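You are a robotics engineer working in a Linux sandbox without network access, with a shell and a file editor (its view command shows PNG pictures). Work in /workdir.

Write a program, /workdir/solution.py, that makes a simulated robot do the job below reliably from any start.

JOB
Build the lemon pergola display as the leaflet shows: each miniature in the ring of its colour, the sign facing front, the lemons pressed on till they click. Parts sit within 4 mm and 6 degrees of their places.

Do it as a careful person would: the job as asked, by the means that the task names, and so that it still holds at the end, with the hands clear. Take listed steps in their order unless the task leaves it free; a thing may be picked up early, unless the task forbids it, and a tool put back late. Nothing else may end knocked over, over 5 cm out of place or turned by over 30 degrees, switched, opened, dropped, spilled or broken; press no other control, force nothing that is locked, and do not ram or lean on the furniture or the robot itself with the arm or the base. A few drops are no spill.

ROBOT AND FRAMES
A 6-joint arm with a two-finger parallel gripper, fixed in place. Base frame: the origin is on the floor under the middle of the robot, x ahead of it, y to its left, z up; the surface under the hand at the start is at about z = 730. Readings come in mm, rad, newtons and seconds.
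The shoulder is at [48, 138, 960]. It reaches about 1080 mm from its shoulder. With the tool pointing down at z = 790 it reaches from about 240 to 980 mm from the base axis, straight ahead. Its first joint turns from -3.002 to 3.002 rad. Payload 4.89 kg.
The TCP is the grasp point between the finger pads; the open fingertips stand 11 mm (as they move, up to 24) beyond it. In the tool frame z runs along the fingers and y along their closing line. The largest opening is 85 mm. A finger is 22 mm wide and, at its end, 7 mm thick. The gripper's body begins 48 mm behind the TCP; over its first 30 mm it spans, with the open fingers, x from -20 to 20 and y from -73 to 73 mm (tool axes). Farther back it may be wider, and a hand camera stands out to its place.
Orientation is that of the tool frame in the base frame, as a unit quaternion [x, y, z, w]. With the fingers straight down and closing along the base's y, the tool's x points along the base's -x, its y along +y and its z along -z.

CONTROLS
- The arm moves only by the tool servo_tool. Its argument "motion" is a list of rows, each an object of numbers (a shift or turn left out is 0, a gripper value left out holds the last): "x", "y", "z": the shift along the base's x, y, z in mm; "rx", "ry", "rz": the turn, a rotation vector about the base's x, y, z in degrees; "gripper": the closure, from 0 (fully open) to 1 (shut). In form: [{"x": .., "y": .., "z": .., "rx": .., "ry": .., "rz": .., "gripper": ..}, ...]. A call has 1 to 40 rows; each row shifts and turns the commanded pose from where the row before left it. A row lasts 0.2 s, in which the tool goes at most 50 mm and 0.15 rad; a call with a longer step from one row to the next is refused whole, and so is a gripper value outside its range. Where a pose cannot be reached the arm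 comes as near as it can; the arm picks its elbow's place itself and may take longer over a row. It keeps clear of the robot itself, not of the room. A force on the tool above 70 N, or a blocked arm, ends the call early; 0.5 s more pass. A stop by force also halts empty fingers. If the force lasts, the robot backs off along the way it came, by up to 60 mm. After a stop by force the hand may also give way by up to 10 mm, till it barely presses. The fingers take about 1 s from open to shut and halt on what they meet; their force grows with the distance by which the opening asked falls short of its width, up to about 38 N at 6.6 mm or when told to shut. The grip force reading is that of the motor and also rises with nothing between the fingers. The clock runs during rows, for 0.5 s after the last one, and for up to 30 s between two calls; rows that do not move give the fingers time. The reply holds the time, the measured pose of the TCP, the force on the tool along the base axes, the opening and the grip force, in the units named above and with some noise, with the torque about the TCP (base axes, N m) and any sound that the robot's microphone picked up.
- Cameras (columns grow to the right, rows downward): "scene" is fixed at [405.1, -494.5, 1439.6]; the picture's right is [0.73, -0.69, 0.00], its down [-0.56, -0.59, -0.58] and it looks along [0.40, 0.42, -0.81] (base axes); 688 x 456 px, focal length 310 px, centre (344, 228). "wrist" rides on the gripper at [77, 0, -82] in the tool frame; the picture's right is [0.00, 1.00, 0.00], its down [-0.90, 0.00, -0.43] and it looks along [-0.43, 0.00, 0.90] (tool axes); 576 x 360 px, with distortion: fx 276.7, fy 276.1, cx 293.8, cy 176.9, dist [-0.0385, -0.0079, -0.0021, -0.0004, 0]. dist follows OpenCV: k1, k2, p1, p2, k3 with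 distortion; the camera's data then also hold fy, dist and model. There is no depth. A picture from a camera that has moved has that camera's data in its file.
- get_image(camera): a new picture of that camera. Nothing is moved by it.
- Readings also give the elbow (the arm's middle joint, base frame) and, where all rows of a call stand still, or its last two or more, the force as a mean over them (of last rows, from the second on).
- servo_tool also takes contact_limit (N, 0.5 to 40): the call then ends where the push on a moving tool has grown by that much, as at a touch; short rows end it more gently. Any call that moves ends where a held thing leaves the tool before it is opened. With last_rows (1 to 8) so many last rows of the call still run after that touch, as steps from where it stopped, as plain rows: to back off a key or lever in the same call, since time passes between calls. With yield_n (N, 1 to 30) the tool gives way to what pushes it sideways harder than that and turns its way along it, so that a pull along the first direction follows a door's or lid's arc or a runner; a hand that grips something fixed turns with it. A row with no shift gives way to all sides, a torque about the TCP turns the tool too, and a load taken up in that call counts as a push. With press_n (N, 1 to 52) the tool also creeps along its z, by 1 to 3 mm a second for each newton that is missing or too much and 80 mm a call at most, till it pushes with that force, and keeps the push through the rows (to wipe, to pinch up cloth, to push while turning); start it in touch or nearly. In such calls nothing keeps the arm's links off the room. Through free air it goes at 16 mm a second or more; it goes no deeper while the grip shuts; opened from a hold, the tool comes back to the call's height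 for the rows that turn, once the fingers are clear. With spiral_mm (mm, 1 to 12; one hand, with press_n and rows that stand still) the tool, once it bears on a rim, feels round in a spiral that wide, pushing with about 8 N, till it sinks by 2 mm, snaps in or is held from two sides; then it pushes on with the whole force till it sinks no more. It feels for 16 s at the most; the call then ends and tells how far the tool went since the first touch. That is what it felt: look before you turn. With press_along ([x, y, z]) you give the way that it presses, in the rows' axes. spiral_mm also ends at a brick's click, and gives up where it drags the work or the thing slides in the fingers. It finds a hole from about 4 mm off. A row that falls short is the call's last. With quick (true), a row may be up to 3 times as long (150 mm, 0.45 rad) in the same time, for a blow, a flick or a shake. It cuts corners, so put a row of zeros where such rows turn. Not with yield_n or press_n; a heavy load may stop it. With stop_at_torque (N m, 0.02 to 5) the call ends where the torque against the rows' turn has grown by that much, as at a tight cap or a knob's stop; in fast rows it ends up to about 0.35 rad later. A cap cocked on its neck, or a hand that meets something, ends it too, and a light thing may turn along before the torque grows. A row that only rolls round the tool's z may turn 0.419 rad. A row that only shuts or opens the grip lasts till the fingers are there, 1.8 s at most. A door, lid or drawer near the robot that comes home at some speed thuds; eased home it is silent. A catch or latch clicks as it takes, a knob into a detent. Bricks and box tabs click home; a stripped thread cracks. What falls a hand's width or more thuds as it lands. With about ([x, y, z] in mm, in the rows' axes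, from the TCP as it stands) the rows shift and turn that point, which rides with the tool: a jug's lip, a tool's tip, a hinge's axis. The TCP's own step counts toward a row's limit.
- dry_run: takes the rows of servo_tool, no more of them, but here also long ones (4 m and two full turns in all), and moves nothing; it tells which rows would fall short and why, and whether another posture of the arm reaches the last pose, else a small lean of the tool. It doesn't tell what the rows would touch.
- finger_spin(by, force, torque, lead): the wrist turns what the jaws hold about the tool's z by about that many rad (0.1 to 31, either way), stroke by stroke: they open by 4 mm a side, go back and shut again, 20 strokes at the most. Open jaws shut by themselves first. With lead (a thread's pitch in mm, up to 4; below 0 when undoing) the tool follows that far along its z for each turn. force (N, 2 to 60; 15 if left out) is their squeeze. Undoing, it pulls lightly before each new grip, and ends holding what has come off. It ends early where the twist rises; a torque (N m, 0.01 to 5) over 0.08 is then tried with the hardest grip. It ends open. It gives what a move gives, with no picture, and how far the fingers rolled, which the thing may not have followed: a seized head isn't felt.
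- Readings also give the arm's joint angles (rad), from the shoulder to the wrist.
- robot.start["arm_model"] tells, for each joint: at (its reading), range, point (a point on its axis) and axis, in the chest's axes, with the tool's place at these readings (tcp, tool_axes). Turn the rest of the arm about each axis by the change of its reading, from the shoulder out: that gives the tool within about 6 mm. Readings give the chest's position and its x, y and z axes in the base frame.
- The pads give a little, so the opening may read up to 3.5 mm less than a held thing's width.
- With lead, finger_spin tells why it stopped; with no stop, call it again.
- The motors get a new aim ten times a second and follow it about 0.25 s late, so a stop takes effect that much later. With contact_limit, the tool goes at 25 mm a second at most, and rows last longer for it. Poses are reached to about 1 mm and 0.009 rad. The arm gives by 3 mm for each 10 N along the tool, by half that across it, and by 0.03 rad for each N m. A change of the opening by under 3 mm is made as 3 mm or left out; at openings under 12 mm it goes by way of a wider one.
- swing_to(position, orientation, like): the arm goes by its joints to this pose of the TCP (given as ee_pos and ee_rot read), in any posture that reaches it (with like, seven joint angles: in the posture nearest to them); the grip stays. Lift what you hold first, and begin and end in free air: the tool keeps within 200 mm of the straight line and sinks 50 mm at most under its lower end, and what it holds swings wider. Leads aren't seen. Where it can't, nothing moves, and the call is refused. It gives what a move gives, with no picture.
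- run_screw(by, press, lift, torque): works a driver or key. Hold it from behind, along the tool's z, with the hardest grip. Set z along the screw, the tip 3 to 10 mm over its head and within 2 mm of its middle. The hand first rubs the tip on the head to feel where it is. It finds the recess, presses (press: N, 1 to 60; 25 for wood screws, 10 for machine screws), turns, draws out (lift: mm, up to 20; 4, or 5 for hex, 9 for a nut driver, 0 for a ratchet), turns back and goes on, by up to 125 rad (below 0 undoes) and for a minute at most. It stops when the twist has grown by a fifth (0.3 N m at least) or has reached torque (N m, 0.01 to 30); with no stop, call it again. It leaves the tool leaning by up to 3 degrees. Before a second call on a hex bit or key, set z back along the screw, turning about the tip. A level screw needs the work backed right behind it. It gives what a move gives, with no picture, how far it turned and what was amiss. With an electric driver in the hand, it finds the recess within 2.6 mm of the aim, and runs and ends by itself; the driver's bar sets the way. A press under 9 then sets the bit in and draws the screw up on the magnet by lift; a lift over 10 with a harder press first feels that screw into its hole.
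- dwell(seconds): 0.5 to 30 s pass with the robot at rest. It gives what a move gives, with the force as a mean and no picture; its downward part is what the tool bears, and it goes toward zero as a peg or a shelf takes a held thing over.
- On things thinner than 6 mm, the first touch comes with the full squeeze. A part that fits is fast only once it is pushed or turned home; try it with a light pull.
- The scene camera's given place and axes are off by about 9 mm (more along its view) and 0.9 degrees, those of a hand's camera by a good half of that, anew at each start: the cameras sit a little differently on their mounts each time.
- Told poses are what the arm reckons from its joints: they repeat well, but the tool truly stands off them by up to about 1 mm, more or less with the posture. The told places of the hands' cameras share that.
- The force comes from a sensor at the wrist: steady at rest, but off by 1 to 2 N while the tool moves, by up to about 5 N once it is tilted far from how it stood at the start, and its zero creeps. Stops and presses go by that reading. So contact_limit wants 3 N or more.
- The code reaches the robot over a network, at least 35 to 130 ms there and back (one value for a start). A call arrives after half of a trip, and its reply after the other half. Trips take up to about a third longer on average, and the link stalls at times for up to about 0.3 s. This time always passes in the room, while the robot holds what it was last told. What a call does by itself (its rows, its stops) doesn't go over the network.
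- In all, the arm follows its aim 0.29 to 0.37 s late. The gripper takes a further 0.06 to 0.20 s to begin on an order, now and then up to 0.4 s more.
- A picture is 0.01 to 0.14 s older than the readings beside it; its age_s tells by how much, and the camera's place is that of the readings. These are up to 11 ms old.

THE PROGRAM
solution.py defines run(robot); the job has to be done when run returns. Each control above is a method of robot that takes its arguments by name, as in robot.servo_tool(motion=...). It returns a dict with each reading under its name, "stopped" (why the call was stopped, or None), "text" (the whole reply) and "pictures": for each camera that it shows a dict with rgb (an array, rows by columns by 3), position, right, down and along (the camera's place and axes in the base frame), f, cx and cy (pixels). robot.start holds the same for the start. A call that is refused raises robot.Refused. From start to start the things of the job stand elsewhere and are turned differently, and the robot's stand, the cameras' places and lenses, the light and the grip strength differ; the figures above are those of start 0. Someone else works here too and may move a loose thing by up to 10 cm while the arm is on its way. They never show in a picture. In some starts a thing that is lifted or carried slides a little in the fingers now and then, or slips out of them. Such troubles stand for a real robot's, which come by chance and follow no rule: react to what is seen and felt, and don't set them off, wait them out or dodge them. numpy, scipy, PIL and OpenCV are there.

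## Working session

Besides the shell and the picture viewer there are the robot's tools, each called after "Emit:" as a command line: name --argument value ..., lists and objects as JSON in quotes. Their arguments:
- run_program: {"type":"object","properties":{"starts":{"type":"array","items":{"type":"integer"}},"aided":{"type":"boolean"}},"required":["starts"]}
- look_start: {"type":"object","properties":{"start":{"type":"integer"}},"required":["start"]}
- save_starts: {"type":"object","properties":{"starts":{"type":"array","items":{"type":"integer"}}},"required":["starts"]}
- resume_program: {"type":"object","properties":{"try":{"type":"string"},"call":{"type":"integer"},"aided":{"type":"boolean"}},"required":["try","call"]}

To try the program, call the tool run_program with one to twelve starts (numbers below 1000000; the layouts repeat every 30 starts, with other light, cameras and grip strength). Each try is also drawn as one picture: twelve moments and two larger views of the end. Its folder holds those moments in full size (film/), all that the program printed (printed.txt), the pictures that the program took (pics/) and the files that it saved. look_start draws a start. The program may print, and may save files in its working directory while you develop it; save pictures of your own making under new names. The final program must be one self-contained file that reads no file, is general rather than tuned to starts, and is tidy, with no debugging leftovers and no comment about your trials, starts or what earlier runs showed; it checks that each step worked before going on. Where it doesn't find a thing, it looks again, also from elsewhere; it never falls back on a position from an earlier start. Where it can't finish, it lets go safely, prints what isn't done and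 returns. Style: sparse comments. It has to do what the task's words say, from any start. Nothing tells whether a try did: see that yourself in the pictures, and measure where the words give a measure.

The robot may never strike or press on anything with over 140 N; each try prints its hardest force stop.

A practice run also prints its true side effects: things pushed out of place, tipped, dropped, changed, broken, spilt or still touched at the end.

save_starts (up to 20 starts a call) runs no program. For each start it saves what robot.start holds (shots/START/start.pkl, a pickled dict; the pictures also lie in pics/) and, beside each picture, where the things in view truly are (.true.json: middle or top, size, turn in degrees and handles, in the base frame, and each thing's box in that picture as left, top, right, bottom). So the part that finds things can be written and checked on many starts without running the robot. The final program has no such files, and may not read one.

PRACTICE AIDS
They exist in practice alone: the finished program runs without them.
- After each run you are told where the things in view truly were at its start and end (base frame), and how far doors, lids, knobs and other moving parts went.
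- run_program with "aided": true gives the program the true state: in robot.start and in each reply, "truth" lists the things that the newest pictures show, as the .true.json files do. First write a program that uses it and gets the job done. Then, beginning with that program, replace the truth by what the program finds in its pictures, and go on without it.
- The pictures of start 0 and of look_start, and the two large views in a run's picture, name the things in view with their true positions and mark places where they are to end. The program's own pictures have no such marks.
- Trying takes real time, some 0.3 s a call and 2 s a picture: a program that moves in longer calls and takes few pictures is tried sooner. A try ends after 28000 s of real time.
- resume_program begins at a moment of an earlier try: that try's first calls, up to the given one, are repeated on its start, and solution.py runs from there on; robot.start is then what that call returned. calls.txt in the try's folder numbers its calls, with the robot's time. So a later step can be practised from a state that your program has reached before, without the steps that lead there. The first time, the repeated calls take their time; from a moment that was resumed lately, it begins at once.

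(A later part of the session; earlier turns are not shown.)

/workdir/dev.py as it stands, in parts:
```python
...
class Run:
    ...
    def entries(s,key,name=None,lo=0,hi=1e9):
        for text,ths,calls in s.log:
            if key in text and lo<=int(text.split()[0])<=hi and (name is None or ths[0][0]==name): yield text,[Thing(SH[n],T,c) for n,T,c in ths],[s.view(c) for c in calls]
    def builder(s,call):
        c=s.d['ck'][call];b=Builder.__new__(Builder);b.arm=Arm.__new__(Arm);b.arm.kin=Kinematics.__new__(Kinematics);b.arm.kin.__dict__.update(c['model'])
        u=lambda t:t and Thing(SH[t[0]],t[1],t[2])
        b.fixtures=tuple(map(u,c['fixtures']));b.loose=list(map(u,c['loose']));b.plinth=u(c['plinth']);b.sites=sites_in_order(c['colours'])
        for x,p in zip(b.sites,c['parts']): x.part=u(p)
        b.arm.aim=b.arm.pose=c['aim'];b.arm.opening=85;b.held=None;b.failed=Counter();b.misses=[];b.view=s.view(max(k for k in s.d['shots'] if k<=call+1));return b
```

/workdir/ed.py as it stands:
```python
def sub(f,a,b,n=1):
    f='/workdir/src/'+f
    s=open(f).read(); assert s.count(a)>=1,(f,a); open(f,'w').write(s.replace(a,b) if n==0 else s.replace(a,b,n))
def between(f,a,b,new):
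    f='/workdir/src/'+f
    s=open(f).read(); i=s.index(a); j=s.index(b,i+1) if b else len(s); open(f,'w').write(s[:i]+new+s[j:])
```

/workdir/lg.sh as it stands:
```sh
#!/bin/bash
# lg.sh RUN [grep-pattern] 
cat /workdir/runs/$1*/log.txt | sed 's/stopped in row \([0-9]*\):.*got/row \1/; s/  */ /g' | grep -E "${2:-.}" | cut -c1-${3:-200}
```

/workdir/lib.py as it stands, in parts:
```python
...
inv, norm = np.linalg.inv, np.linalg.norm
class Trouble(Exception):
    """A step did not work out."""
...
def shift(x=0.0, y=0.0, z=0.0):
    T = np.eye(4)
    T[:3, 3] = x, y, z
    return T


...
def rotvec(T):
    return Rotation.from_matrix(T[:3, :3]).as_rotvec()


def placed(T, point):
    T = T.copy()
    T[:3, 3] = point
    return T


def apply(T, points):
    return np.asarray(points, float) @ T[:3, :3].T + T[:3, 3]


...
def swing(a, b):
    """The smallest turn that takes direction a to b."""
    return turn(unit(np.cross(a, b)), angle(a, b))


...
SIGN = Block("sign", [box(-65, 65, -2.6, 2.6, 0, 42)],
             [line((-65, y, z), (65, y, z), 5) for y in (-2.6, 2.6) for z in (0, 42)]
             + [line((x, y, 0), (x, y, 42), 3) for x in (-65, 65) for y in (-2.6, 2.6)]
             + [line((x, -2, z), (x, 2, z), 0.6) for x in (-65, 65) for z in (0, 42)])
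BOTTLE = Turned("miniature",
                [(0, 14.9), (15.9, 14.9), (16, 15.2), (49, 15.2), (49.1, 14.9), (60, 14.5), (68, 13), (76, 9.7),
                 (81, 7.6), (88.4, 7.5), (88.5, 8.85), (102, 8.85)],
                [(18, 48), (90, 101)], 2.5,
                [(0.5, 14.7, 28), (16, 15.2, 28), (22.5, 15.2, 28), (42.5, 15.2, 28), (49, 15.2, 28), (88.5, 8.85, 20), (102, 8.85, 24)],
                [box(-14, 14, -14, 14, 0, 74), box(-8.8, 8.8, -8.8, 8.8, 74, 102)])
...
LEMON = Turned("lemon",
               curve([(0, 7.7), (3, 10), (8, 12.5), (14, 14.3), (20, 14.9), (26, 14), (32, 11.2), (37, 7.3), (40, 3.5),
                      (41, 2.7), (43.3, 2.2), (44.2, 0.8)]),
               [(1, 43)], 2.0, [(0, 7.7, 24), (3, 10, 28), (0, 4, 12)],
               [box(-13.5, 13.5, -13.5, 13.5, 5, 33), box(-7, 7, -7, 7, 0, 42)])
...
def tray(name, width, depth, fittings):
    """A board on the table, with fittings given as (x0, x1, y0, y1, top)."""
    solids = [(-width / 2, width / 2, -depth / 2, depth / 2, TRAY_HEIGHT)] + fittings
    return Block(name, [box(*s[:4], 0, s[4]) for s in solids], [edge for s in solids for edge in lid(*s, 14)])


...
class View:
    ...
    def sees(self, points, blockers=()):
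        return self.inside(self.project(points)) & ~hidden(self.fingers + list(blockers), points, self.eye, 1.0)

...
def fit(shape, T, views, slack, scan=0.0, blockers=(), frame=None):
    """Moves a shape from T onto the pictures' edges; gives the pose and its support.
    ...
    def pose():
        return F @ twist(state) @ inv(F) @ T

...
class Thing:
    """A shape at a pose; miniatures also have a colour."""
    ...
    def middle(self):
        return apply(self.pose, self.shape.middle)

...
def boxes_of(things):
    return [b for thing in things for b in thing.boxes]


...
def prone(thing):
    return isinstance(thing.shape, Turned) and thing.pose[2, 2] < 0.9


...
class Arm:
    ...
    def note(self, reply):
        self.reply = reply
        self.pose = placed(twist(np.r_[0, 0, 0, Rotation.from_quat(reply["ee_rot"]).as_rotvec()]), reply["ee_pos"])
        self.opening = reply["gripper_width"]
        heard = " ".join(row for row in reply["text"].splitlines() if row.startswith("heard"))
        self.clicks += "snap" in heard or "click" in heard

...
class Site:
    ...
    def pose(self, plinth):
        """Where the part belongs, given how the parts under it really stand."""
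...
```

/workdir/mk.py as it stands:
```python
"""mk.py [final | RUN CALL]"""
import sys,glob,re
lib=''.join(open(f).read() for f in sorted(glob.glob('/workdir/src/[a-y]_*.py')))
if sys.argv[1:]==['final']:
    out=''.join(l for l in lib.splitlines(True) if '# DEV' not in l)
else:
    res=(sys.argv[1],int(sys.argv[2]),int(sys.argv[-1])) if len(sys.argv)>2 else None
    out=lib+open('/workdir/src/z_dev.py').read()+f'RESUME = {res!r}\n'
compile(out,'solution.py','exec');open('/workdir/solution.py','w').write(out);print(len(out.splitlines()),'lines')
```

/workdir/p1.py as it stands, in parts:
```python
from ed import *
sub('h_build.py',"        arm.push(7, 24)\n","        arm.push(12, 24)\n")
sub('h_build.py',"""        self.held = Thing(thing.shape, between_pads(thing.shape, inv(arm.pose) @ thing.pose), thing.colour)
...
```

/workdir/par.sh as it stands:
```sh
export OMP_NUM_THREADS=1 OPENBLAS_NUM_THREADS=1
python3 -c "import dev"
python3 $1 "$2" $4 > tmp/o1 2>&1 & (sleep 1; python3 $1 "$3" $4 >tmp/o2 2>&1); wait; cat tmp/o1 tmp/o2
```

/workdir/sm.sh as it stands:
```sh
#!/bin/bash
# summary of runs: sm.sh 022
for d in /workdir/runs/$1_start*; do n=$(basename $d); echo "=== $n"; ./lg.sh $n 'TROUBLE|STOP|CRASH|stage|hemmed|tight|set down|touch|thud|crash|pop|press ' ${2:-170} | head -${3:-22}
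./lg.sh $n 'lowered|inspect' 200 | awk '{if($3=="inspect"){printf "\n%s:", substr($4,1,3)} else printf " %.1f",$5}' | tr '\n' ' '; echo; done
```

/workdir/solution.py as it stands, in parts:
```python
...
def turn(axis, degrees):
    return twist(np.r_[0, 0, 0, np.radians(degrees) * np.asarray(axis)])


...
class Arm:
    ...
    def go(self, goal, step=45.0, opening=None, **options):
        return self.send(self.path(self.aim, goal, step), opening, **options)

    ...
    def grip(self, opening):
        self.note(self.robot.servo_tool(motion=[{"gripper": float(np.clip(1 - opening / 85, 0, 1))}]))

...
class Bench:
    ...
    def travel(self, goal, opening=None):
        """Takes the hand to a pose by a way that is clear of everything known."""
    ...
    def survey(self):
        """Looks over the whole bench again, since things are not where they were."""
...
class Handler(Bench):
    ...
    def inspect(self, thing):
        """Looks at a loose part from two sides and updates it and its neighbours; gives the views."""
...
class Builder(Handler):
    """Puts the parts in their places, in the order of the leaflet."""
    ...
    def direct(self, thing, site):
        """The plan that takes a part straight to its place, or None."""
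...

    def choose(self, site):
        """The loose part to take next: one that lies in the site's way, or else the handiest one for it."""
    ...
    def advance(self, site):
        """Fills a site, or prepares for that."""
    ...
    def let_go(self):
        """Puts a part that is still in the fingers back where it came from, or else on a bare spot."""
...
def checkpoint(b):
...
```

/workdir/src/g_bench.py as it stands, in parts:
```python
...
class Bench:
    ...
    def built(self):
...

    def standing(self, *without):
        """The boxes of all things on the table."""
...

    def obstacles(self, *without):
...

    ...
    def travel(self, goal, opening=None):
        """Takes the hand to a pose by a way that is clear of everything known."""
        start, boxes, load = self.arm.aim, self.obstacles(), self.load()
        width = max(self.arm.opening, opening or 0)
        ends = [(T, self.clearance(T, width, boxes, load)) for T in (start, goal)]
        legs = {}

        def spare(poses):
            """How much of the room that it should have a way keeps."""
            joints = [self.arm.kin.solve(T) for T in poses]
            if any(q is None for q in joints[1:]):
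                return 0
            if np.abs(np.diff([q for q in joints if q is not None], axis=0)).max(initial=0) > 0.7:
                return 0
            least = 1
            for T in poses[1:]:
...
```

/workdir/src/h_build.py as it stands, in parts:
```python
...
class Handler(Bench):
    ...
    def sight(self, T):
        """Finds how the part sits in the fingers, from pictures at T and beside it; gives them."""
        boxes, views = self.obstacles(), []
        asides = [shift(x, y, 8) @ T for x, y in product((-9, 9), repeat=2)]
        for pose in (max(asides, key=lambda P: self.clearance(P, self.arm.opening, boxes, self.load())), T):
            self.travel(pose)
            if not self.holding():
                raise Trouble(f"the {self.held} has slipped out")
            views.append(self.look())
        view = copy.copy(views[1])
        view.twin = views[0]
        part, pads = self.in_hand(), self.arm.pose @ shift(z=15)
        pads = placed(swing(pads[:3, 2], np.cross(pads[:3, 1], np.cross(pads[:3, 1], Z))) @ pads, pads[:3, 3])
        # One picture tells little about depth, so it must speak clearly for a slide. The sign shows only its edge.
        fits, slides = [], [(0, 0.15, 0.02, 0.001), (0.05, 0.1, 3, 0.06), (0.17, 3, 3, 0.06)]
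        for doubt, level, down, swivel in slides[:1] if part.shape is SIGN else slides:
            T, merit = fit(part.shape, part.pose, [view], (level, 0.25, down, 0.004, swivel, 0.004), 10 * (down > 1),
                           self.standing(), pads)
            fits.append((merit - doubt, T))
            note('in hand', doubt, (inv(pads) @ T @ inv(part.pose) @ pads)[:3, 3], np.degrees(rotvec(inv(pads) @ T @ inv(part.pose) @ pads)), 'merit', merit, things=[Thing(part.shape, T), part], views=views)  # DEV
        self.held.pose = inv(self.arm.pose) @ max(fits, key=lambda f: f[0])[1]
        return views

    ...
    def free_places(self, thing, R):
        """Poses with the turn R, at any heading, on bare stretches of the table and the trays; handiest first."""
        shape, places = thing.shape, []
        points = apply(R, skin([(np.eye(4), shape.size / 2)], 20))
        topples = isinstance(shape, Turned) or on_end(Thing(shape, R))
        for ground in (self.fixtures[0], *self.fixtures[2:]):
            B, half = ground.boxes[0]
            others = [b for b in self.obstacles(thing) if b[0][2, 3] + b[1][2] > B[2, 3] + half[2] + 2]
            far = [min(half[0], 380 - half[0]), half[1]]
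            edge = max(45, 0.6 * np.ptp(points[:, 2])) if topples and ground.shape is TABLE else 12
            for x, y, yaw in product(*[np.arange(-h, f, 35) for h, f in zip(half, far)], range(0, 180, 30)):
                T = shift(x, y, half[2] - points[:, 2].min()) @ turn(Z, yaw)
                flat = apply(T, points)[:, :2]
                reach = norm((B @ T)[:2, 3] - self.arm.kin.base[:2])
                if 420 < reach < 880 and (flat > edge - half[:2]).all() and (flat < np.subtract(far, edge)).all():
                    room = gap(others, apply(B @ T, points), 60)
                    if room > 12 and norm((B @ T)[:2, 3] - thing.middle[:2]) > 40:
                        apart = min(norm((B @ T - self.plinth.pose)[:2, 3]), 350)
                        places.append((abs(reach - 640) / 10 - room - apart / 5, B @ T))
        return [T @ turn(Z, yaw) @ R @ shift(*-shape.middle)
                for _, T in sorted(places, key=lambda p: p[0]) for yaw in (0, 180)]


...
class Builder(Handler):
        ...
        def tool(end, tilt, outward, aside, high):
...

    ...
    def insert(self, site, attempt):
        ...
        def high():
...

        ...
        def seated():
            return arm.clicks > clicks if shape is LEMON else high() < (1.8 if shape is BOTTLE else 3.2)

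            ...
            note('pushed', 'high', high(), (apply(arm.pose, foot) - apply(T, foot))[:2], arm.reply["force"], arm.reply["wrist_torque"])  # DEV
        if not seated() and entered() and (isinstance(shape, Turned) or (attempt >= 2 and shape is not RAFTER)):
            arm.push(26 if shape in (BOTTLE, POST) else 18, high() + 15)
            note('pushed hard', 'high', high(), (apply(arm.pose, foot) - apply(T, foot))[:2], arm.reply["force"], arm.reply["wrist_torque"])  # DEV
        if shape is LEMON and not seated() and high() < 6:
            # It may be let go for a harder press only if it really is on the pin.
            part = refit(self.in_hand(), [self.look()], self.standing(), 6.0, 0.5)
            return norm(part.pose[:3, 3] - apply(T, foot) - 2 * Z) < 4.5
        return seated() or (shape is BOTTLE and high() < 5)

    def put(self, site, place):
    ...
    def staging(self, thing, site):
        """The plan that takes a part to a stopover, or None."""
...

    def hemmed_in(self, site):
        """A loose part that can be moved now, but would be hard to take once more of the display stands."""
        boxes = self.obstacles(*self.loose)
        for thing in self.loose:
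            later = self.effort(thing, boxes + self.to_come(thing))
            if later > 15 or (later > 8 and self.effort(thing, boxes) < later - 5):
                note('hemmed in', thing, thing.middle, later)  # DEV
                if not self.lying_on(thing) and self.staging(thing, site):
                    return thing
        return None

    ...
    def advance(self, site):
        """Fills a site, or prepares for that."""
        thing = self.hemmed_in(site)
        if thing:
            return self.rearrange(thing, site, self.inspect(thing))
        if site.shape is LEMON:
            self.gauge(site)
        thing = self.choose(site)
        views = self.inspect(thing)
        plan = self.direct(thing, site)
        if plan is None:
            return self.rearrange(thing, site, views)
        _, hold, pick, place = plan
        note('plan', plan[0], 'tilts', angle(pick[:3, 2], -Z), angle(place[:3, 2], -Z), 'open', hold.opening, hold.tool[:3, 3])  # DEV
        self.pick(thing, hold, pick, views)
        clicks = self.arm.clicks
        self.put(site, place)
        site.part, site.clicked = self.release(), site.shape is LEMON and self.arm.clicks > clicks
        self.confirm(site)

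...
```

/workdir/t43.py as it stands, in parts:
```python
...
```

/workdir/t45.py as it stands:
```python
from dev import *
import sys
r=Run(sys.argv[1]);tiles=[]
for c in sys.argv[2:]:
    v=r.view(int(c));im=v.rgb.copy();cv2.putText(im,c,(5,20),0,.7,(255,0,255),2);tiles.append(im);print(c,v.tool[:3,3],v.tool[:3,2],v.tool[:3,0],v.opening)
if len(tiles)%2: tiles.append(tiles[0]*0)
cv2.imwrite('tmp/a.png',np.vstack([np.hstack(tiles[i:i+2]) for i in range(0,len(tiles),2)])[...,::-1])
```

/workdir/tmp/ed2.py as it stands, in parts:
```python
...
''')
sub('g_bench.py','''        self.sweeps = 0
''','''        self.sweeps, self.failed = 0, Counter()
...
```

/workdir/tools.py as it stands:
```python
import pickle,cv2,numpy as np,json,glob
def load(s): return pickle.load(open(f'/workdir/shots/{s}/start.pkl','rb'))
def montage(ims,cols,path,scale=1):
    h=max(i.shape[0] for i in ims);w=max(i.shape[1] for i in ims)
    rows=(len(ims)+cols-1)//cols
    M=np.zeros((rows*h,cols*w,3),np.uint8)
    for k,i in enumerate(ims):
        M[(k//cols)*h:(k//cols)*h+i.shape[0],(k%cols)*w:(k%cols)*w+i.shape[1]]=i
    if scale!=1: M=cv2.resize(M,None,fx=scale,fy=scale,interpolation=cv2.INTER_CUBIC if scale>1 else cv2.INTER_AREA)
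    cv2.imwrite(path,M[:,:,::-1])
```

```bash
cd /workdir && for r in 032_start23 028_start20 032_start22 032_start24 032_start27 028_start16; do echo $r; ./lg.sh $r 'lowered|pushed|measure|touch|press' 150 | awk '/measure yellow/{print; exit} {print}'; done
```

```text
032_start23
 47 97.6 lowered high 4.90 [-0.0 0.1] [0.2 0.6 0.8] [-0.1 -0.1 0.0]
 48 99.2 pushed high 1.50 [0.5 0.4] [1.0 0.2 -2.4] [-0.0 -0.1 0.0]
 53 105.1 measure yellow miniature [-0.6 0.3 1.5] 0.18 merit 0.66
028_start20
 65 141.3 lowered high 4.76 [0.6 0.4] [0.9 -0.6 -0.3] [0.0 0.1 0.0]
 66 142.9 pushed high 1.36 [0.7 0.1] [0.1 -0.3 -3.6] [-0.1 -0.1 0.0]
 71 148.6 measure yellow miniature [-0.0 0.6 1.6] 0.17 merit 0.66
032_start22
 50 100.0 lowered high 5.83 [0.7 0.2] [1.0 0.4 0.8] [-0.1 0.1 0.0]
 51 101.6 pushed high 4.82 [1.5 0.2] [1.9 0.3 -1.1] [-0.1 0.0 0.0]
 52 103.9 pushed hard high -1.88 [2.9 -0.1] [-1.4 0.0 22.6] [-0.1 0.0 0.1]
 58 112.9 measure yellow miniature [-0.4 2.1 0.2] 0.20 merit 0.66
032_start24
 48 95.9 lowered high 5.13 [0.1 -0.4] [0.2 0.0 0.5] [0.0 0.0 -0.0]
 49 97.5 pushed high 4.33 [0.9 -0.6] [1.5 -0.5 -0.3] [0.0 0.0 -0.0]
 50 99.9 pushed hard high 0.13 [1.3 -0.9] [0.5 -0.5 0.8] [0.0 -0.1 0.0]
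 55 105.9 measure yellow miniature [-0.8 0.2 -0.1] 0.13 merit 0.66
032_start27
 49 100.0 lowered high 5.18 [-0.2 -0.1] [-0.5 0.2 0.3] [-0.1 -0.1 0.0]
 50 101.6 pushed high 3.68 [0.2 -0.0] [0.1 0.0 -0.4] [-0.0 -0.2 0.0]
 51 103.9 pushed hard high -0.01 [1.3 -0.4] [-3.6 0.9 25.1] [-0.1 0.0 0.0]
 57 111.7 measure yellow miniature [-0.5 0.2 -0.2] 0.29 merit 0.65
028_start16
 52 97.8 lowered high 4.22 [-0.1 0.2] [0.3 1.2 -0.4] [-0.1 -0.1 0.0]
 53 99.6 pushed high -0.38 [0.5 0.3] [-1.5 0.9 0.5] [-0.1 -0.2 0.0]
 58 106.4 measure yellow miniature [-0.4 0.2 -0.2] 0.29 merit 0.58
```

```bash
cd /workdir && cat > p3.py <<'E'
from ed import *
between('h_build.py',"        # One picture tells little about depth","            fits.append((merit - doubt, T))","""        # One picture tells little about depth, so it must speak clearly for a slide. The sign shows only its edge.
        along = Z if isinstance(part.shape, Turned) else X
        fits, slides = [], [(0, 0, 0.15, 0.02, 0.001), (0.05, 0, 0.1, 3, 0.06), (0.17, 0, 3, 3, 0.06)]
        slides += [(0.22, slid, 3, 3, 0.06) for slid in (-45, -30, -15, 15, 30, 45) if part.shape is not LEMON]
        for doubt, slid, level, down, swivel in slides[:1] if part.shape is SIGN else slides:
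            T, merit = fit(part.shape, part.pose @ shift(*slid * along), [view], (level, 0.25, down, 0.004, swivel, 0.004),
                           10 * (down > 1), self.standing(), pads)
""")
sub('h_build.py',"            note('in hand', doubt,","            if doubt < 0.2 or merit - doubt >= max(f[0] for f in fits): note('in hand', doubt,")
sub('h_build.py',"else high() < (1.8 if shape is BOTTLE else 3.2)","else high() < (0.8 if isinstance(shape, Turned) else 3.2)")
sub('h_build.py',"        return seated() or (shape is BOTTLE and high() < 5)\n","        return seated() if shape is LEMON else -7 < high() < (5 if shape is BOTTLE else 3.2)\n")
sub('g_bench.py',"""        legs = {}

""","""        if ends[1][1] < -4:
            raise Trouble("there is no room for the hand")
        legs = {}

""")
sub('h_build.py','''    def hemmed_in(self, site):
        """A loose part that can be moved now, but would be hard to take once more of the display stands."""
        boxes = self.obstacles(*self.loose)
''','''    def precarious(self, thing):
        """Whether a lemon lies on the brink of a tray, from where a jolt could send it off the table."""
        brinks = [(tray.shape.boxes[0][1] - np.abs(apply(inv(tray.pose), thing.middle)))[:2].min() for tray in self.fixtures[2:]]
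        return (thing.shape is LEMON and prone(thing) and -10 < max(brinks) < 12
                and thing.middle[0] < self.fixtures[0].pose[0, 3] + 200)

    def urgent(self, site):
        """A loose part to move first: it may roll away, or would be hard to take once more of the display stands."""
        for thing in filter(self.precarious, self.loose):
            if site.shape is not LEMON and self.staging(thing, site):
                return thing
        boxes = self.obstacles(*self.loose)
''')
sub('h_build.py',"thing = self.hemmed_in(site)","thing = self.urgent(site)")
sub('h_build.py',"""                        places.append((abs(reach - 640) / 10 - room - apart / 5, B @ T))
""","""                        inland = min((B @ T - self.fixtures[0].pose)[0, 3], 160) if topples else 0
                        places.append((abs(reach - 640) / 10 - room - apart / 5 - inland / 4, B @ T))
""")
E
python3 p3.py; grep -n "def between" -A12 ed.py; sed -n '/def sight/,/return views/p' src/h_build.py
cat > t50.py <<'E'
from dev import *
import sys
for spec in sys.argv[1].split():
    name,*cs=spec.split(':');r=Run(name)
    for text,ths,vs in r.entries('in hand 0 '):
        c=int(text.split()[0])
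        if cs and str(c) not in cs: continue
        part=ths[1]
        if part.shape in(LEMON,SIGN): continue
        b=r.builder(max(k for k in r.d['ck'] if k<=c));near=min((t for t in b.loose if t.shape is part.shape),key=lambda t:0,default=None)
        view=copy.copy(vs[1]);view.twin=vs[0];pads=vs[1].tool@shift(z=15)
        pads=placed(swing(pads[:3,2],np.cross(pads[:3,1],np.cross(pads[:3,1],Z)))@pads,pads[:3,3])
        along=Z if isinstance(part.shape,Turned) else X;out=[];t0=time.time()
        slides=[(0,0,.15,.02,.001),(.05,0,.1,3,.06),(.17,0,3,3,.06)]+[(.22,s,3,3,.06) for s in(-45,-30,-15,15,30,45)]
        for doubt,slid,level,down,sw in slides:
            T,m=fit(part.shape,part.pose@shift(*slid*along),[view],(level,.25,down,.004,sw,.004),10*(down>1),boxes_of(b.built()),pads);out.append((m-doubt,m,T))
        k=int(np.argmax([o[0] for o in out]));D=inv(pads)@out[k][2]@inv(part.pose)@pads
        if k>1 or cs: print(name,c,part,k,np.array([o[1] for o in out]),D[:3,3],np.degrees(rotvec(D)),round(time.time()-t0,1),flush=True)
E
bash par.sh t50.py "032_start25:404:417:430 028_start18:294:307 028_start21:394:406 027_start14:294 025_start10:478 032_start23 032_start24" "032_start26 032_start27 028_start16 028_start19"
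```

```text
4:def between(f,a,b,new):
5-    f='/workdir/src/'+f
6-    s=open(f).read(); i=s.index(a); j=s.index(b,i+1) if b else len(s); open(f,'w').write(s[:i]+new+s[j:])
    def sight(self, T):
        """Finds how the part sits in the fingers, from pictures at T and beside it; gives them."""
        boxes, views = self.obstacles(), []
        asides = [shift(x, y, 8) @ T for x, y in product((-9, 9), repeat=2)]
        for pose in (max(asides, key=lambda P: self.clearance(P, self.arm.opening, boxes, self.load())), T):
            self.travel(pose)
            if not self.holding():
                raise Trouble(f"the {self.held} has slipped out")
            views.append(self.look())
        view = copy.copy(views[1])
        view.twin = views[0]
        part, pads = self.in_hand(), self.arm.pose @ shift(z=15)
        pads = placed(swing(pads[:3, 2], np.cross(pads[:3, 1], np.cross(pads[:3, 1], Z))) @ pads, pads[:3, 3])
        # One picture tells little about depth, so it must speak clearly for a slide. The sign shows only its edge.
        along = Z if isinstance(part.shape, Turned) else X
        fits, slides = [], [(0, 0, 0.15, 0.02, 0.001), (0.05, 0, 0.1, 3, 0.06), (0.17, 0, 3, 3, 0.06)]
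        slides += [(0.22, slid, 3, 3, 0.06) for slid in (-45, -30, -15, 15, 30, 45) if part.shape is not LEMON]
        for doubt, slid, level, down, swivel in slides[:1] if part.shape is SIGN else slides:
            T, merit = fit(part.shape, part.pose @ shift(*slid * along), [view], (level, 0.25, down, 0.004, swivel, 0.004),
                           10 * (down > 1), self.standing(), pads)
            fits.append((merit - doubt, T))
            if doubt < 0.2 or merit - doubt >= max(f[0] for f in fits): note('in hand', doubt, (inv(pads) @ T @ inv(part.pose) @ pads)[:3, 3], np.degrees(rotvec(inv(pads) @ T @ inv(part.pose) @ pads)), 'merit', merit, things=[Thing(part.shape, T), part], views=views)  # DEV
        self.held.pose = inv(self.arm.pose) @ max(fits, key=lambda f: f[0])[1]
        return views
032_start25 404 beam 4 [0.27 0.36 0.41 0.37 0.69 0.68 0.52 0.54 0.42] [-21.27  -0.56  -1.13] [ 0.02  0.13 -0.08] 0.3
032_start25 417 beam 5 [0.36 0.37 0.42 0.38 0.72 0.72 0.49 0.52 0.38] [-21.53   0.19  -1.93] [0.01 0.76 0.29] 0.2
032_start25 430 beam 5 [0.35 0.36 0.39 0.36 0.72 0.72 0.53 0.54 0.37] [-21.52   0.14  -1.81] [0.01 0.83 0.28] 0.2
028_start18 294 beam 0 [0.71 0.71 0.74 0.65 0.39 0.52 0.48 0.41 0.64] [ 0.06 -0.22  0.  ] [ 0.    0.   -0.18] 0.2
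028_start18 307 beam 1 [0.49 0.67 0.68 0.62 0.37 0.52 0.41 0.52 0.61] [ 0.02 -0.04 -0.27] [ 0.01 -5.44  0.07] 0.2
028_start21 394 rafter 0 [0.66 0.66 0.67 0.46 0.55 0.55 0.44 0.43 0.34] [-0.02 -0.3   0.  ] [-0.01  0.   -0.1 ] 0.1
028_start21 406 rafter 0 [0.61 0.64 0.67 0.44 0.52 0.52 0.43 0.45 0.35] [ 0.02 -0.13 -0.  ] [-0.01  0.   -0.07] 0.1
027_start14 294 post 0 [0.76 0.81 0.81 0.43 0.55 0.67 0.73 0.75 0.7 ] [ 0.02 -0.02  0.  ] [ 0.07 -0.01 -0.  ] 0.2
025_start10 478 rafter 0 [0.54 0.53 0.52 0.63 0.76 0.73 0.51 0.51 0.47] [ 0.    0.04 -0.  ] [0.   0.   0.02] 0.2
032_start24 311 beam 2 [0.63 0.68 0.81 0.69 0.43 0.5  0.43 0.47 0.71] [ 1.23 -0.4  -0.6 ] [ 0.01  0.3  -0.02] 0.2
032_start24 337 rafter 2 [0.47 0.48 0.66 0.38 0.42 0.44 0.6  0.56 0.55] [ 1.16 -0.34 -2.11] [-0.01  0.43 -0.14] 0.1
032_start27 419 rafter 2 [0.6  0.63 0.79 0.59 0.69 0.69 0.58 0.52 0.52] [0.68 0.06 0.33] [0.   0.06 0.12] 0.2
```

```bash
cd /workdir && cat > p4.py <<'E'
from ed import *
sub('h_build.py',"[(0.22, slid, 3, 3, 0.06)","[(0.3, slid, 3, 3, 0.06)")
E
python3 p4.py; python3 mk.py 032_start22 302
```

```text
2136 lines
```

Emit:
resume_program --try "032_start22" --call 302

```text
start 22: the program ran to its end; ended at 1198 s after 327 calls; force stops 0; side effects: none; picture: runs/035_start22/film.png
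truly, at the start (base frame, mm): tiled pergola plinth middle [831.0, 9.0, 744.0], turned -96.0 degrees; chestnut post middle [898.0, 421.0, 831.0], turned -90.0 degrees; chestnut post middle [898.0, 353.0, 831.0], turned -90.0 degrees; chestnut post middle [898.0, 285.0, 831.0], turned -90.0 degrees; chestnut post middle [898.0, 217.0, 831.0], turned -90.0 degrees; notched beam middle [1013.0, -318.0, 738.0], turned 84.0 degrees; notched beam middle [903.0, -366.0, 754.0], turned -103.0 degrees; pergola rafter middle [791.0, -222.0, 754.0], turned -103.0 degrees; pergola rafter middle [749.0, -263.0, 754.0], turned 88.0 degrees; pergola rafter middle [704.0, -394.0, 746.0], turned -112.0 degrees; pergola rafter middle [756.0, -368.0, 754.0], turned -103.0 degrees; lemon display miniature middle [803.0, 262.0, 789.0], turned -77.0 degrees; melon display miniature middle [803.0, 433.0, 789.0], turned -110.0 degrees; pistachio display miniature middle [803.0, 205.0, 789.0], turned -66.0 degrees; aniseed display miniature middle [803.0, 319.0, 789.0], turned -88.0 degrees; berry display miniature middle [803.0, 376.0, 789.0], turned -99.0 degrees
truly, at the end (base frame, mm): tiled pergola plinth middle [831.0, 9.0, 744.0], turned -96.0 degrees; chestnut post middle [897.0, 113.0, 829.0], turned -126.0 degrees; chestnut post middle [788.0, 124.0, 829.0], turned -98.0 degrees; chestnut post middle [764.0, -95.0, 829.0], turned -110.0 degrees; notched beam middle [885.0, 4.0, 901.0], turned -96.0 degrees; notched beam middle [776.0, 15.0, 901.0], turned -96.0 degrees; pergola rafter middle [838.0, 81.0, 905.0], turned -96.0 degrees; pergola rafter middle [827.0, -14.0, 905.0], turned 84.0 degrees; pergola rafter middle [822.0, -62.0, 905.0], turned -96.0 degrees; pergola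 rafter middle [833.0, 33.0, 905.0], turned -95.0 degrees; lemon display miniature middle [846.0, 94.0, 801.0], turned -102.0 degrees; melon display miniature middle [840.0, 51.0, 801.0], turned -176.0 degrees; pistachio display miniature middle [836.0, 8.0, 801.0], turned -121.0 degrees; aniseed display miniature middle [832.0, -34.0, 801.0], turned -154.0 degrees; berry display miniature middle [826.0, -76.0, 801.0], turned -164.0 degrees; pergola sign middle [771.0, 15.0, 769.0], turned -96.0 degrees
All parts are placed.
calls 629 cpu 81
```

```bash
cd /workdir && ./sm.sh 035 150 12; ./lg.sh 035 'snap' | wc -l; python3 mk.py 032_start25 29
```

```text
=== 035_start22
 308 610.6 stage beam 16.32 tilts 25.72 75.00 open 30 [6.4 27.2 0.0] to [740.3 412.1 879.9]
 325 658.3 set down 0.03
 576 1077.8 stage lemon 16.52 tilts 3.98 13.00 open 53 [-17.8 0.0 22.1] to [738.1 529.3 767.4]
 592 1121.3 set down -1.56
 bea: bea: 29.1 0.0 raf: -0.0 raf: 1.9 raf: 1.7 raf: -0.3 lem: 1.0 lem: 2.0 lem: 13.3 1.4 lem: lem: 2.1
4
2136 lines
```

Emit:
resume_program --try "032_start25" --call 29

```text
start 25: the program ran to its end; ended at 1082 s after 427 calls; force stops 0; side effects: pg lemon3 on the floor; picture: runs/036_start25/film.png
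truly, at the start (base frame, mm): tiled pergola plinth middle [605.0, -33.0, 744.0], turned 156.0 degrees; chestnut post middle [681.0, 380.0, 831.0], turned -89.0 degrees; chestnut post middle [681.0, 312.0, 831.0], turned -89.0 degrees; chestnut post middle [682.0, 244.0, 831.0], turned -89.0 degrees; chestnut post middle [683.0, 176.0, 831.0], turned -89.0 degrees; notched beam middle [799.0, -407.0, 738.0], turned 88.0 degrees; notched beam middle [706.0, -382.0, 754.0], turned -94.0 degrees; pergola rafter middle [602.0, -221.0, 744.0], turned -107.0 degrees; pergola rafter middle [568.0, -309.0, 754.0], turned -94.0 degrees; pergola rafter middle [545.0, -366.0, 754.0], turned 87.0 degrees; pergola rafter middle [562.0, -409.0, 754.0], turned -94.0 degrees; lemon display miniature middle [587.0, 220.0, 789.0], turned -76.0 degrees; melon display miniature middle [586.0, 391.0, 789.0], turned -109.0 degrees; pistachio display miniature middle [588.0, 163.0, 789.0], turned -65.0 degrees; aniseed display miniature middle [587.0, 277.0, 789.0], turned -87.0 degrees; berry display miniature middle [586.0, 334.0, 789.0], turned -98.0 degrees
truly, at the end (base frame, mm): tiled pergola plinth middle [605.0, -33.0, 744.0], turned 156.0 degrees; chestnut post middle [681.0, 380.0, 831.0], turned -89.0 degrees; chestnut post middle [681.0, 312.0, 831.0], turned -89.0 degrees; chestnut post middle [682.0, 244.0, 831.0], turned -89.0 degrees; chestnut post middle [683.0, 176.0, 831.0], turned -89.0 degrees; notched beam middle [799.0, -407.0, 738.0], turned 88.0 degrees; notched beam middle [706.0, -383.0, 754.0], turned -93.0 degrees; pergola rafter middle [602.0, -221.0, 744.0], turned -107.0 degrees; pergola rafter middle [568.0, -309.0, 754.0], turned -93.0 degrees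; pergola rafter middle [545.0, -364.0, 754.0], turned 84.0 degrees; pergola rafter middle [568.0, -386.0, 751.0], turned 48.0 degrees; lemon display miniature middle [682.0, -72.0, 801.0], turned -105.0 degrees; melon display miniature middle [642.0, -54.0, 801.0], turned -147.0 degrees; pistachio display miniature middle [603.0, -38.0, 801.0], turned -90.0 degrees; aniseed display miniature middle [563.0, -19.0, 801.0], turned -113.0 degrees; berry display miniature middle [524.0, -3.0, 801.0], turned -137.0 degrees
Not placed: 1 x sign, 4 x post, 2 x beam, 4 x rafter, 4 x lemon; the sign is not where it was.
calls 456 cpu 626
```

```bash
cd /workdir && ./lg.sh 036 . 170 | grep -vE 'creep|track|in hand 0\.|checkpoint|lowered|measure|hover' | cut -c1-165 | head -60
```

```text
 35 47.5 inspect lemon [452.9 342.7 753.8] [-0.0 -0.5 1.3] tilt 86.32 merit 0.63
 35 47.5 stage lemon 3.93 tilts 35.09 2.00 open 44 [-16.4 0.0 15.6] to [607.3 475.5 767.3]
 40 63.4 shut 30.00 [-0.3 -0.7 0.3] [-0.2 -0.4 -0.1]
 41 65.7 SOUND heard: thud
 45 72.5 in hand 0 [0.0 -0.1 -0.0] [-0.0 -0.0 -0.0] merit 0.36
 47 78.3 set down -2.15
 53 89.7 inspect lemon [465.6 142.6 749.3] [4.0 2.0 -4.3] tilt 91.85 merit 0.00
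 53 89.7 TROUBLE the lemon is not where it was
 87 150.9 surveyed 19 20 [0.1 -0.1 -0.1]
 91 183.7 inspect yellow miniature [587.9 219.8 789.7] [0.1 0.3 -0.1] tilt 0.13 merit 0.57
 91 183.7 plan 0.16 tilts 0.13 0.00 open 32 [-0.0 0.0 105.7]
 96 195.4 shut 17.50 [-0.1 0.0 0.4] [-0.1 0.2 -0.1]
 101 204.8 in hand 0 [-0.0 -0.1 -0.0] [0.1 -0.0 0.0] merit 0.64
 107 212.8 pushed high 4.32 [0.6 -0.3] [0.2 -0.1 0.2] [0.0 -0.1 0.0]
 108 215.1 pushed hard high -0.49 [1.4 -0.1] [0.4 -0.7 -1.0] [-0.0 -0.1 0.1]
 117 231.1 inspect orange miniature [586.0 391.7 789.1] [-0.1 0.7 -0.8] tilt 0.57 merit 0.59
 117 231.1 plan 0.21 tilts 0.57 0.00 open 32 [-0.0 0.0 105.7]
 122 243.0 shut 17.50 [0.7 -0.6 0.7] [0.2 -0.2 0.3]
 127 253.0 in hand 0 [-0.0 -0.0 -0.0] [-0.0 0.0 -0.0] merit 0.66
 140 272.0 inspect green miniature [588.6 162.8 789.7] [0.3 -0.2 -0.5] tilt 0.35 merit 0.62
 140 272.0 plan 0.20 tilts 0.35 0.00 open 32 [-0.0 0.0 105.7]
 145 282.8 shut 17.50 [-0.3 -0.3 0.4] [-0.1 -0.2 0.5]
 150 291.3 in hand 0 [-0.1 -0.0 -0.0] [0.0 -0.0 -0.0] merit 0.68
 166 316.6 inspect blue miniature [587.2 277.0 790.1] [0.0 -0.0 0.2] tilt 0.14 merit 0.67
 166 316.6 plan 0.19 tilts 0.14 0.00 open 32 [-0.0 0.0 105.7]
 171 331.5 shut 17.50 [0.0 0.2 0.3] [0.9 0.2 0.8]
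 176 340.5 in hand 0 [0.1 -0.0 0.0] [-0.0 -0.0 -0.0] merit 0.64
 181 348.5 pushed high 0.85 [0.0 0.1] [0.2 0.0 0.9] [-0.0 0.0 0.0]
 182 350.5 pushed hard high -0.25 [0.5 0.5] [0.1 -0.6 -0.9] [0.1 0.0 0.0]
 191 365.9 inspect red miniature [586.6 334.0 790.6] [-0.1 0.0 0.5] tilt 0.14 merit 0.59
 191 365.9 plan 0.29 tilts 0.14 0.00 open 32 [-0.0 0.0 105.7]
 196 378.2 shut 17.50 [-0.3 -0.2 0.4] [-0.7 0.3 0.5]
 201 387.4 in hand 0 [0.0 -0.2 0.0] [0.2 -0.0 0.0] merit 0.64
 217 414.2 inspect sign [557.1 -480.8 758.7] [-0.1 -1.3 -0.7] tilt 5.74 merit 0.84
 217 414.2 plan 4.68 tilts 5.74 0.00 open 19 [0.0 -0.0 59.3]
 222 427.0 shut 5.30 [-0.4 0.4 0.5] [-0.4 0.5 0.3]
 224 431.2 SOUND heard: thud
 258 498.4 surveyed 14 15 [0.3 0.0 0.1]
 262 533.7 inspect sign [561.5 -411.7 781.6] [-0.0 5.8 4.5] tilt 5.10 merit 0.04
 262 533.7 TROUBLE the sign is not where it was
 296 601.9 surveyed 14 15 [-0.0 -0.1 -0.1]
 300 638.9 inspect sign [758.4 -448.7 760.2] [-10.7 -2.7 -0.9] tilt 4.44 merit 0.08
 300 638.9 TROUBLE the sign is not where it was
 334 709.5 surveyed 14 15 [0.1 -0.1 0.0]
 338 744.9 inspect sign [536.0 -403.9 775.0] [-6.0 7.5 0.8] tilt 6.42 merit 0.27
 338 744.9 TROUBLE the sign is not where it was
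 372 815.9 surveyed 14 15 [-0.2 0.1 -0.1]
 376 852.8 inspect sign [748.5 -460.7 771.8] [-11.8 3.1 -0.9] tilt 7.20 merit 0.28
 376 852.8 TROUBLE the sign is not where it was
 410 924.8 surveyed 14 15 [0.3 0.0 -0.0]
 414 958.8 inspect sign [769.4 -388.9 760.5] [-3.3 -52.7 -4.4] tilt 13.39 merit 0.36
 414 958.8 plan 5.59 tilts 13.39 0.00 open 19 [-12.0 -0.0 59.3]
 417 967.0 TROUBLE the sign is not where it was
 451 1035.8 surveyed 14 15 [-0.2 -0.0 0.0]
 455 1073.7 inspect sign [401.4 234.2 752.7] [3.0 33.6 3.2] tilt 8.84 merit 0.35
 455 1073.7 TROUBLE the sign is not where it was
```

```bash
cd /workdir && cat > t51.py <<'E'
from dev import *
import sys
for name in sys.argv[1].split():
    r=Run(name);b=r.builder(min(r.d['ck']));L=[l.split() for l in open(r.dir+'/log.txt')]
    print(name,'shut at',[l[0] for l in L if len(l)>2 and l[2]=='shut'][:4],'lowered',[l[0] for l in L if len(l)>2 and l[2]=='lowered'][:3])
    for t in b.loose:
        if t.shape is not LEMON: continue
        out=[]
        for c in sorted(r.d['shots']):
            if 20<=c<=110:
                v=r.view(c);bl=b.standing(t)
                if v.sees(apply(t.pose,t.shape.skin),bl).mean()>.8 and norm(v.eye-t.middle)<450:
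                    T,m=fit(LEMON,t.pose,[v],(6,6,.01,.01,.01,.1),12,bl,placed(np.eye(4),t.middle))
                    if m>.45: out.append(f'{c}:{norm(Thing(LEMON,T).middle-t.middle):.0f}')
        print('   z',round(t.middle[2]),' '.join(out))
E
bash par.sh t51.py "032_start26 032_start24" "032_start27 028_start16"; python3 t45.py 036 35 38 43 45 | tail -0
```

```text
032_start26 shut at ['48', '75', '98', '122'] lowered ['60', '84', '108']
   z 746 27:0 29:0 41:0 43:0 80:0 87:1 91:0 93:0
   z 755 23:0 25:0 27:0 29:0 41:0 43:1 46:0 51:3 53:3 55:3 64:3 78:3 80:3 82:2 87:2 91:3 96:3 105:3
   z 754 27:0 29:0 41:0 43:0 51:3 64:3 66:4 78:3 80:3 82:3 87:2 89:4 91:3 93:3 101:3 103:3 105:2
   z 754 27:0 29:1 41:1 43:1 46:1 66:9 82:8 87:9 91:8 93:10 96:9
032_start24 shut at ['38', '64', '88', '111'] lowered ['48', '74', '97']
   z 752 27:0 29:0 33:0 83:3 106:3
   z 752 27:0 29:0 33:1 36:1 83:8 104:8 106:7 109:8
   z 752 27:0 29:0 36:0 81:3 83:3 86:3
   z 753 23:1 25:0 27:0 29:0 31:1 33:1 36:0 62:8 81:9 83:8 86:8 104:9 106:9 109:8
032_start27 shut at ['38', '66', '91', '115'] lowered ['49', '77', '101']
   z 753 27:0 29:0 33:0 84:2 86:3 110:2
   z 752 27:0 29:0 31:0 33:1 108:3 110:2
   z 753 21:0 23:0 25:1 29:1 36:1 61:9 71:8 86:8 94:8 96:8 110:9
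   z 753 27:0 29:0 31:0 33:1 36:1 61:8 84:8 86:6 89:8 108:8
028_start16 shut at ['40', '67', '93', '117'] lowered ['52', '79', '103']
   z 755 29:1 31:0 35:0 38:1 60:9 65:8 86:12 91:9 110:10
   z 753 29:0 31:1 33:1 70:3 72:3 74:3 82:3 86:4 88:3 98:3 100:3 106:4 110:3
   z 745 31:0 70:1 72:1 74:1 82:1 88:1 96:1 98:1 100:0 106:1
   z 746 29:0 31:0 33:1 60:1Exception ignored on flushing sys.stdout:
BrokenPipeError: [Errno 32] Broken pipe
```

View /workdir/tmp/a.png

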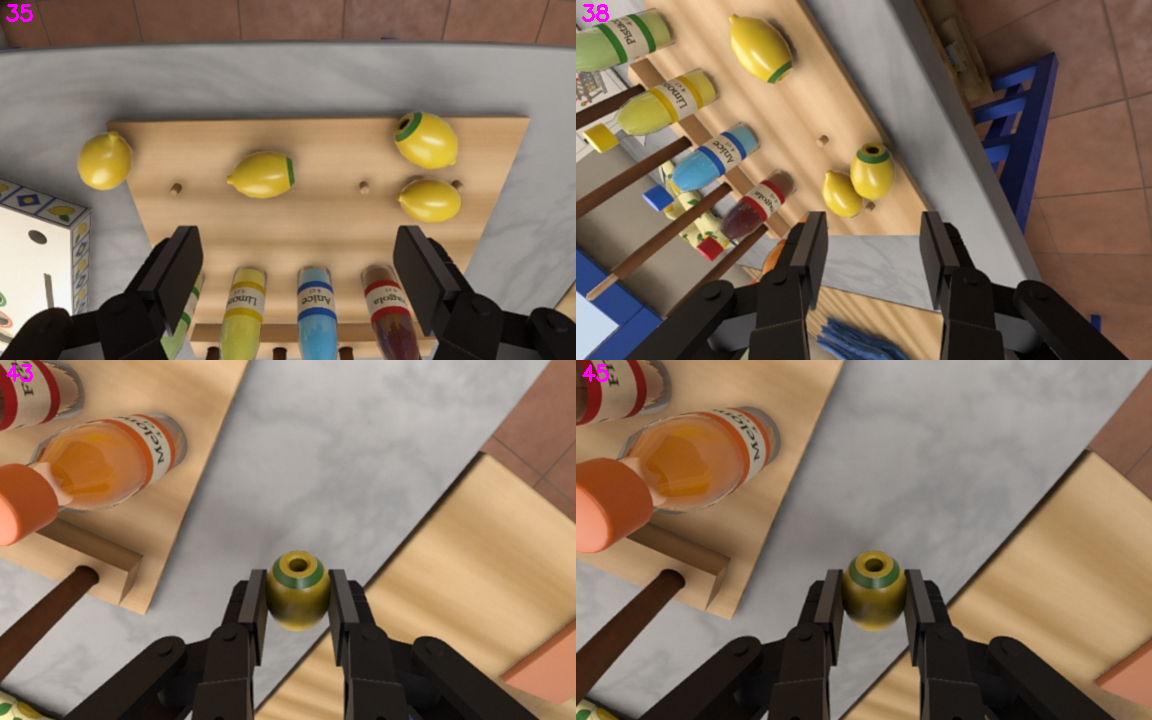

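```bash
cd /workdir && cat > p5.py <<'E'
from ed import *
between('h_build.py',"    def precarious(self, thing):","        boxes = self.obstacles(*self.loose)",'''    def precarious(self):
        """The lemons on the brink of a tray, from where a jolt could send them off the table; the worst first."""
        def brink(thing):
            inside = [tray.shape.boxes[0][1] - np.abs(apply(inv(tray.pose), thing.middle)) for tray in self.fixtures[2:]]
            return abs(max(room[:2].min() for room in inside) - 2)

        front = self.fixtures[0].pose[0, 3] + 200
        return sorted((t for t in self.loose if t.shape is LEMON and prone(t) and brink(t) < 10 and t.middle[0] < front),
                      key=brink)

    def urgent(self, site):
        """A loose part to move first: it may roll away, or would be hard to take once more of the display stands."""
        for thing in [] if site.shape is LEMON else self.precarious():
            if self.staging(thing, site):
                return thing
''')
E
python3 p5.py; ./lg.sh 036 . 220 | awk '$1>=220 && $1<=226'; python3 t43.py 036 "570,-400,745" 225 262 200
```

```text
 220 421.7 hover [0.0 0.2 0.3] merit 0.51
 222 427.0 shut 5.30 [-0.4 0.4 0.5] [-0.4 0.5 0.3]
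 224 431.2 SOUND heard: thud
 224 431.2 STOP stopped in row 7: the held thing left the tool; the commanded pose is now the measured one [-0.3 -0.1 0.3] [-63.4 -489.2 63.9] [heard: thud stopped in row 7: the held thing left the tool; the commanded po
 224 431.2 TROUBLE the arm was stopped on its way (stopped in row 7: the held thing left the tool; the commanded pose is now the measured one)
ok
```

View /workdir/tmp/a.png

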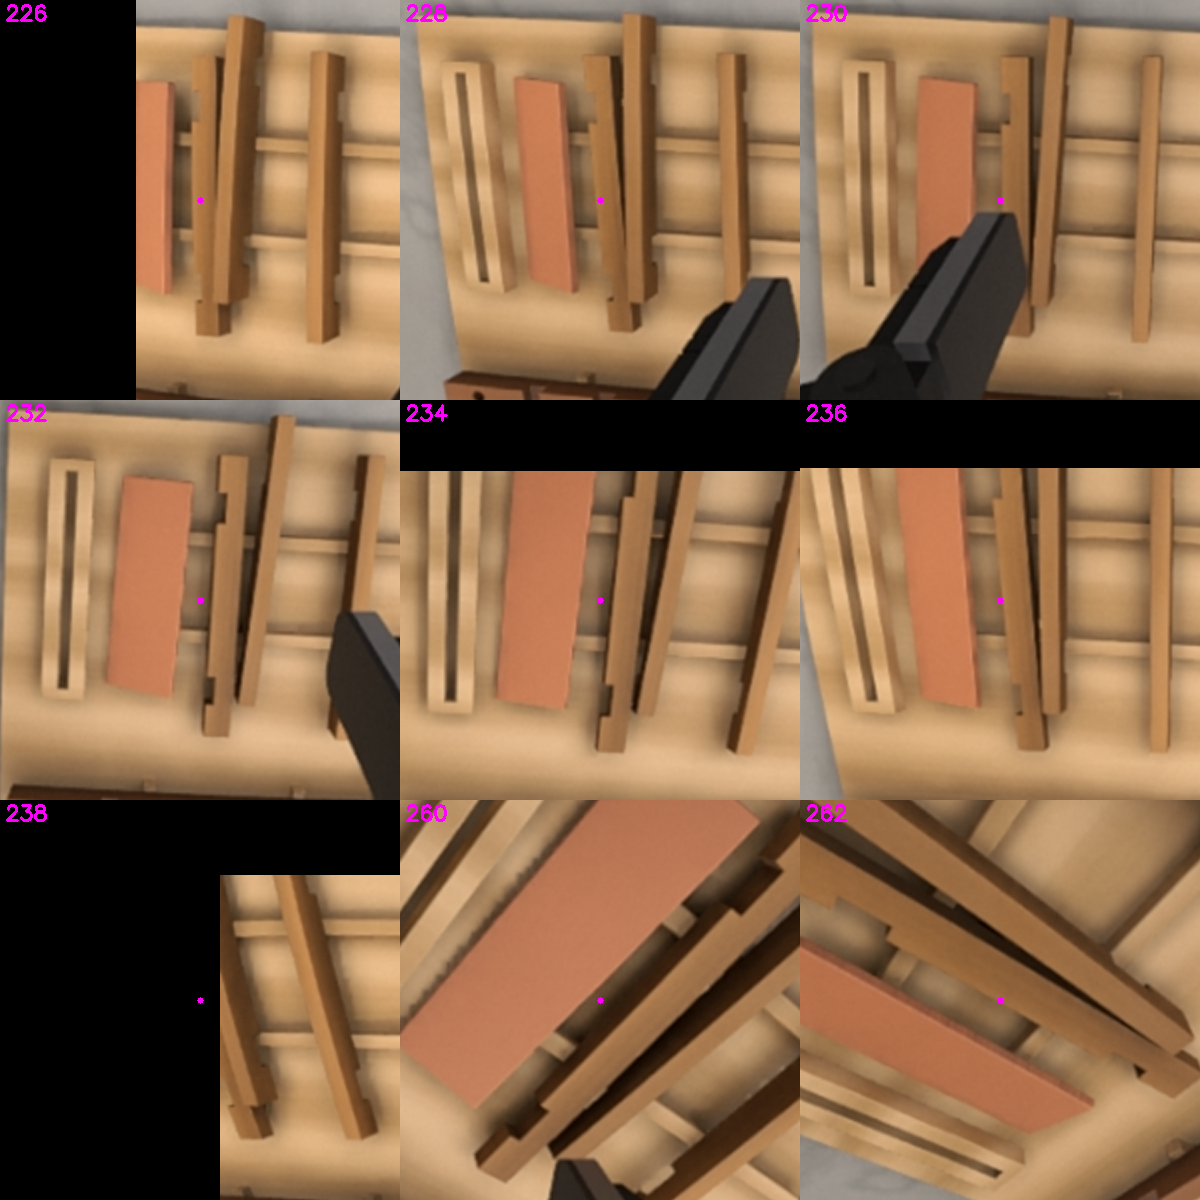

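```bash
cd /workdir && ./lg.sh 032_start23 'checkpoint 5' ; cat > exp2.py <<'E'

MAX_TROUBLES = 4
_b=Builder.build
def _build(self):
    site=self.sites[5];thing=self.choose(site);views=self.inspect(thing)
    _,hold,pick,place=self.direct(thing,site);self.pick(thing,hold,pick,views)
    goal=shift(*DROP[:3])@turn(Z,DROP[3])@turn(X,DROP[4]) if DROP[0] else shift(*DROP[1:3],0)@shift(z=DROP[5])@self.origin@turn(Z,DROP[3])@turn(X,DROP[4])
    self.travel(goal@inv(self.held.pose));self.arm.grip(40);self.held=None;self.arm.go(shift(z=60)@self.arm.aim)
    self.survey();checkpoint(self)
    if GO:
        while not site.part and self.troubles<=MAX_TROUBLES:
            try:
                checkpoint(self);self.advance(site)
            except Trouble as e:
                note('TROUBLE',e);self.troubles+=1;self.failed[self.hold]+=1;self.let_go();self.survey()
Builder.build=_build
E
python3 mk.py 032_start23 $(./lg.sh 032_start23 'checkpoint 5' | awk '{print $1}') && cat exp2.py >> solution.py && echo "DROP=(620,-130,765,-70,-30);GO=0" >> solution.py
```

```text
 157 286.0 --- checkpoint 5 cpu 53.12
2140 lines
```

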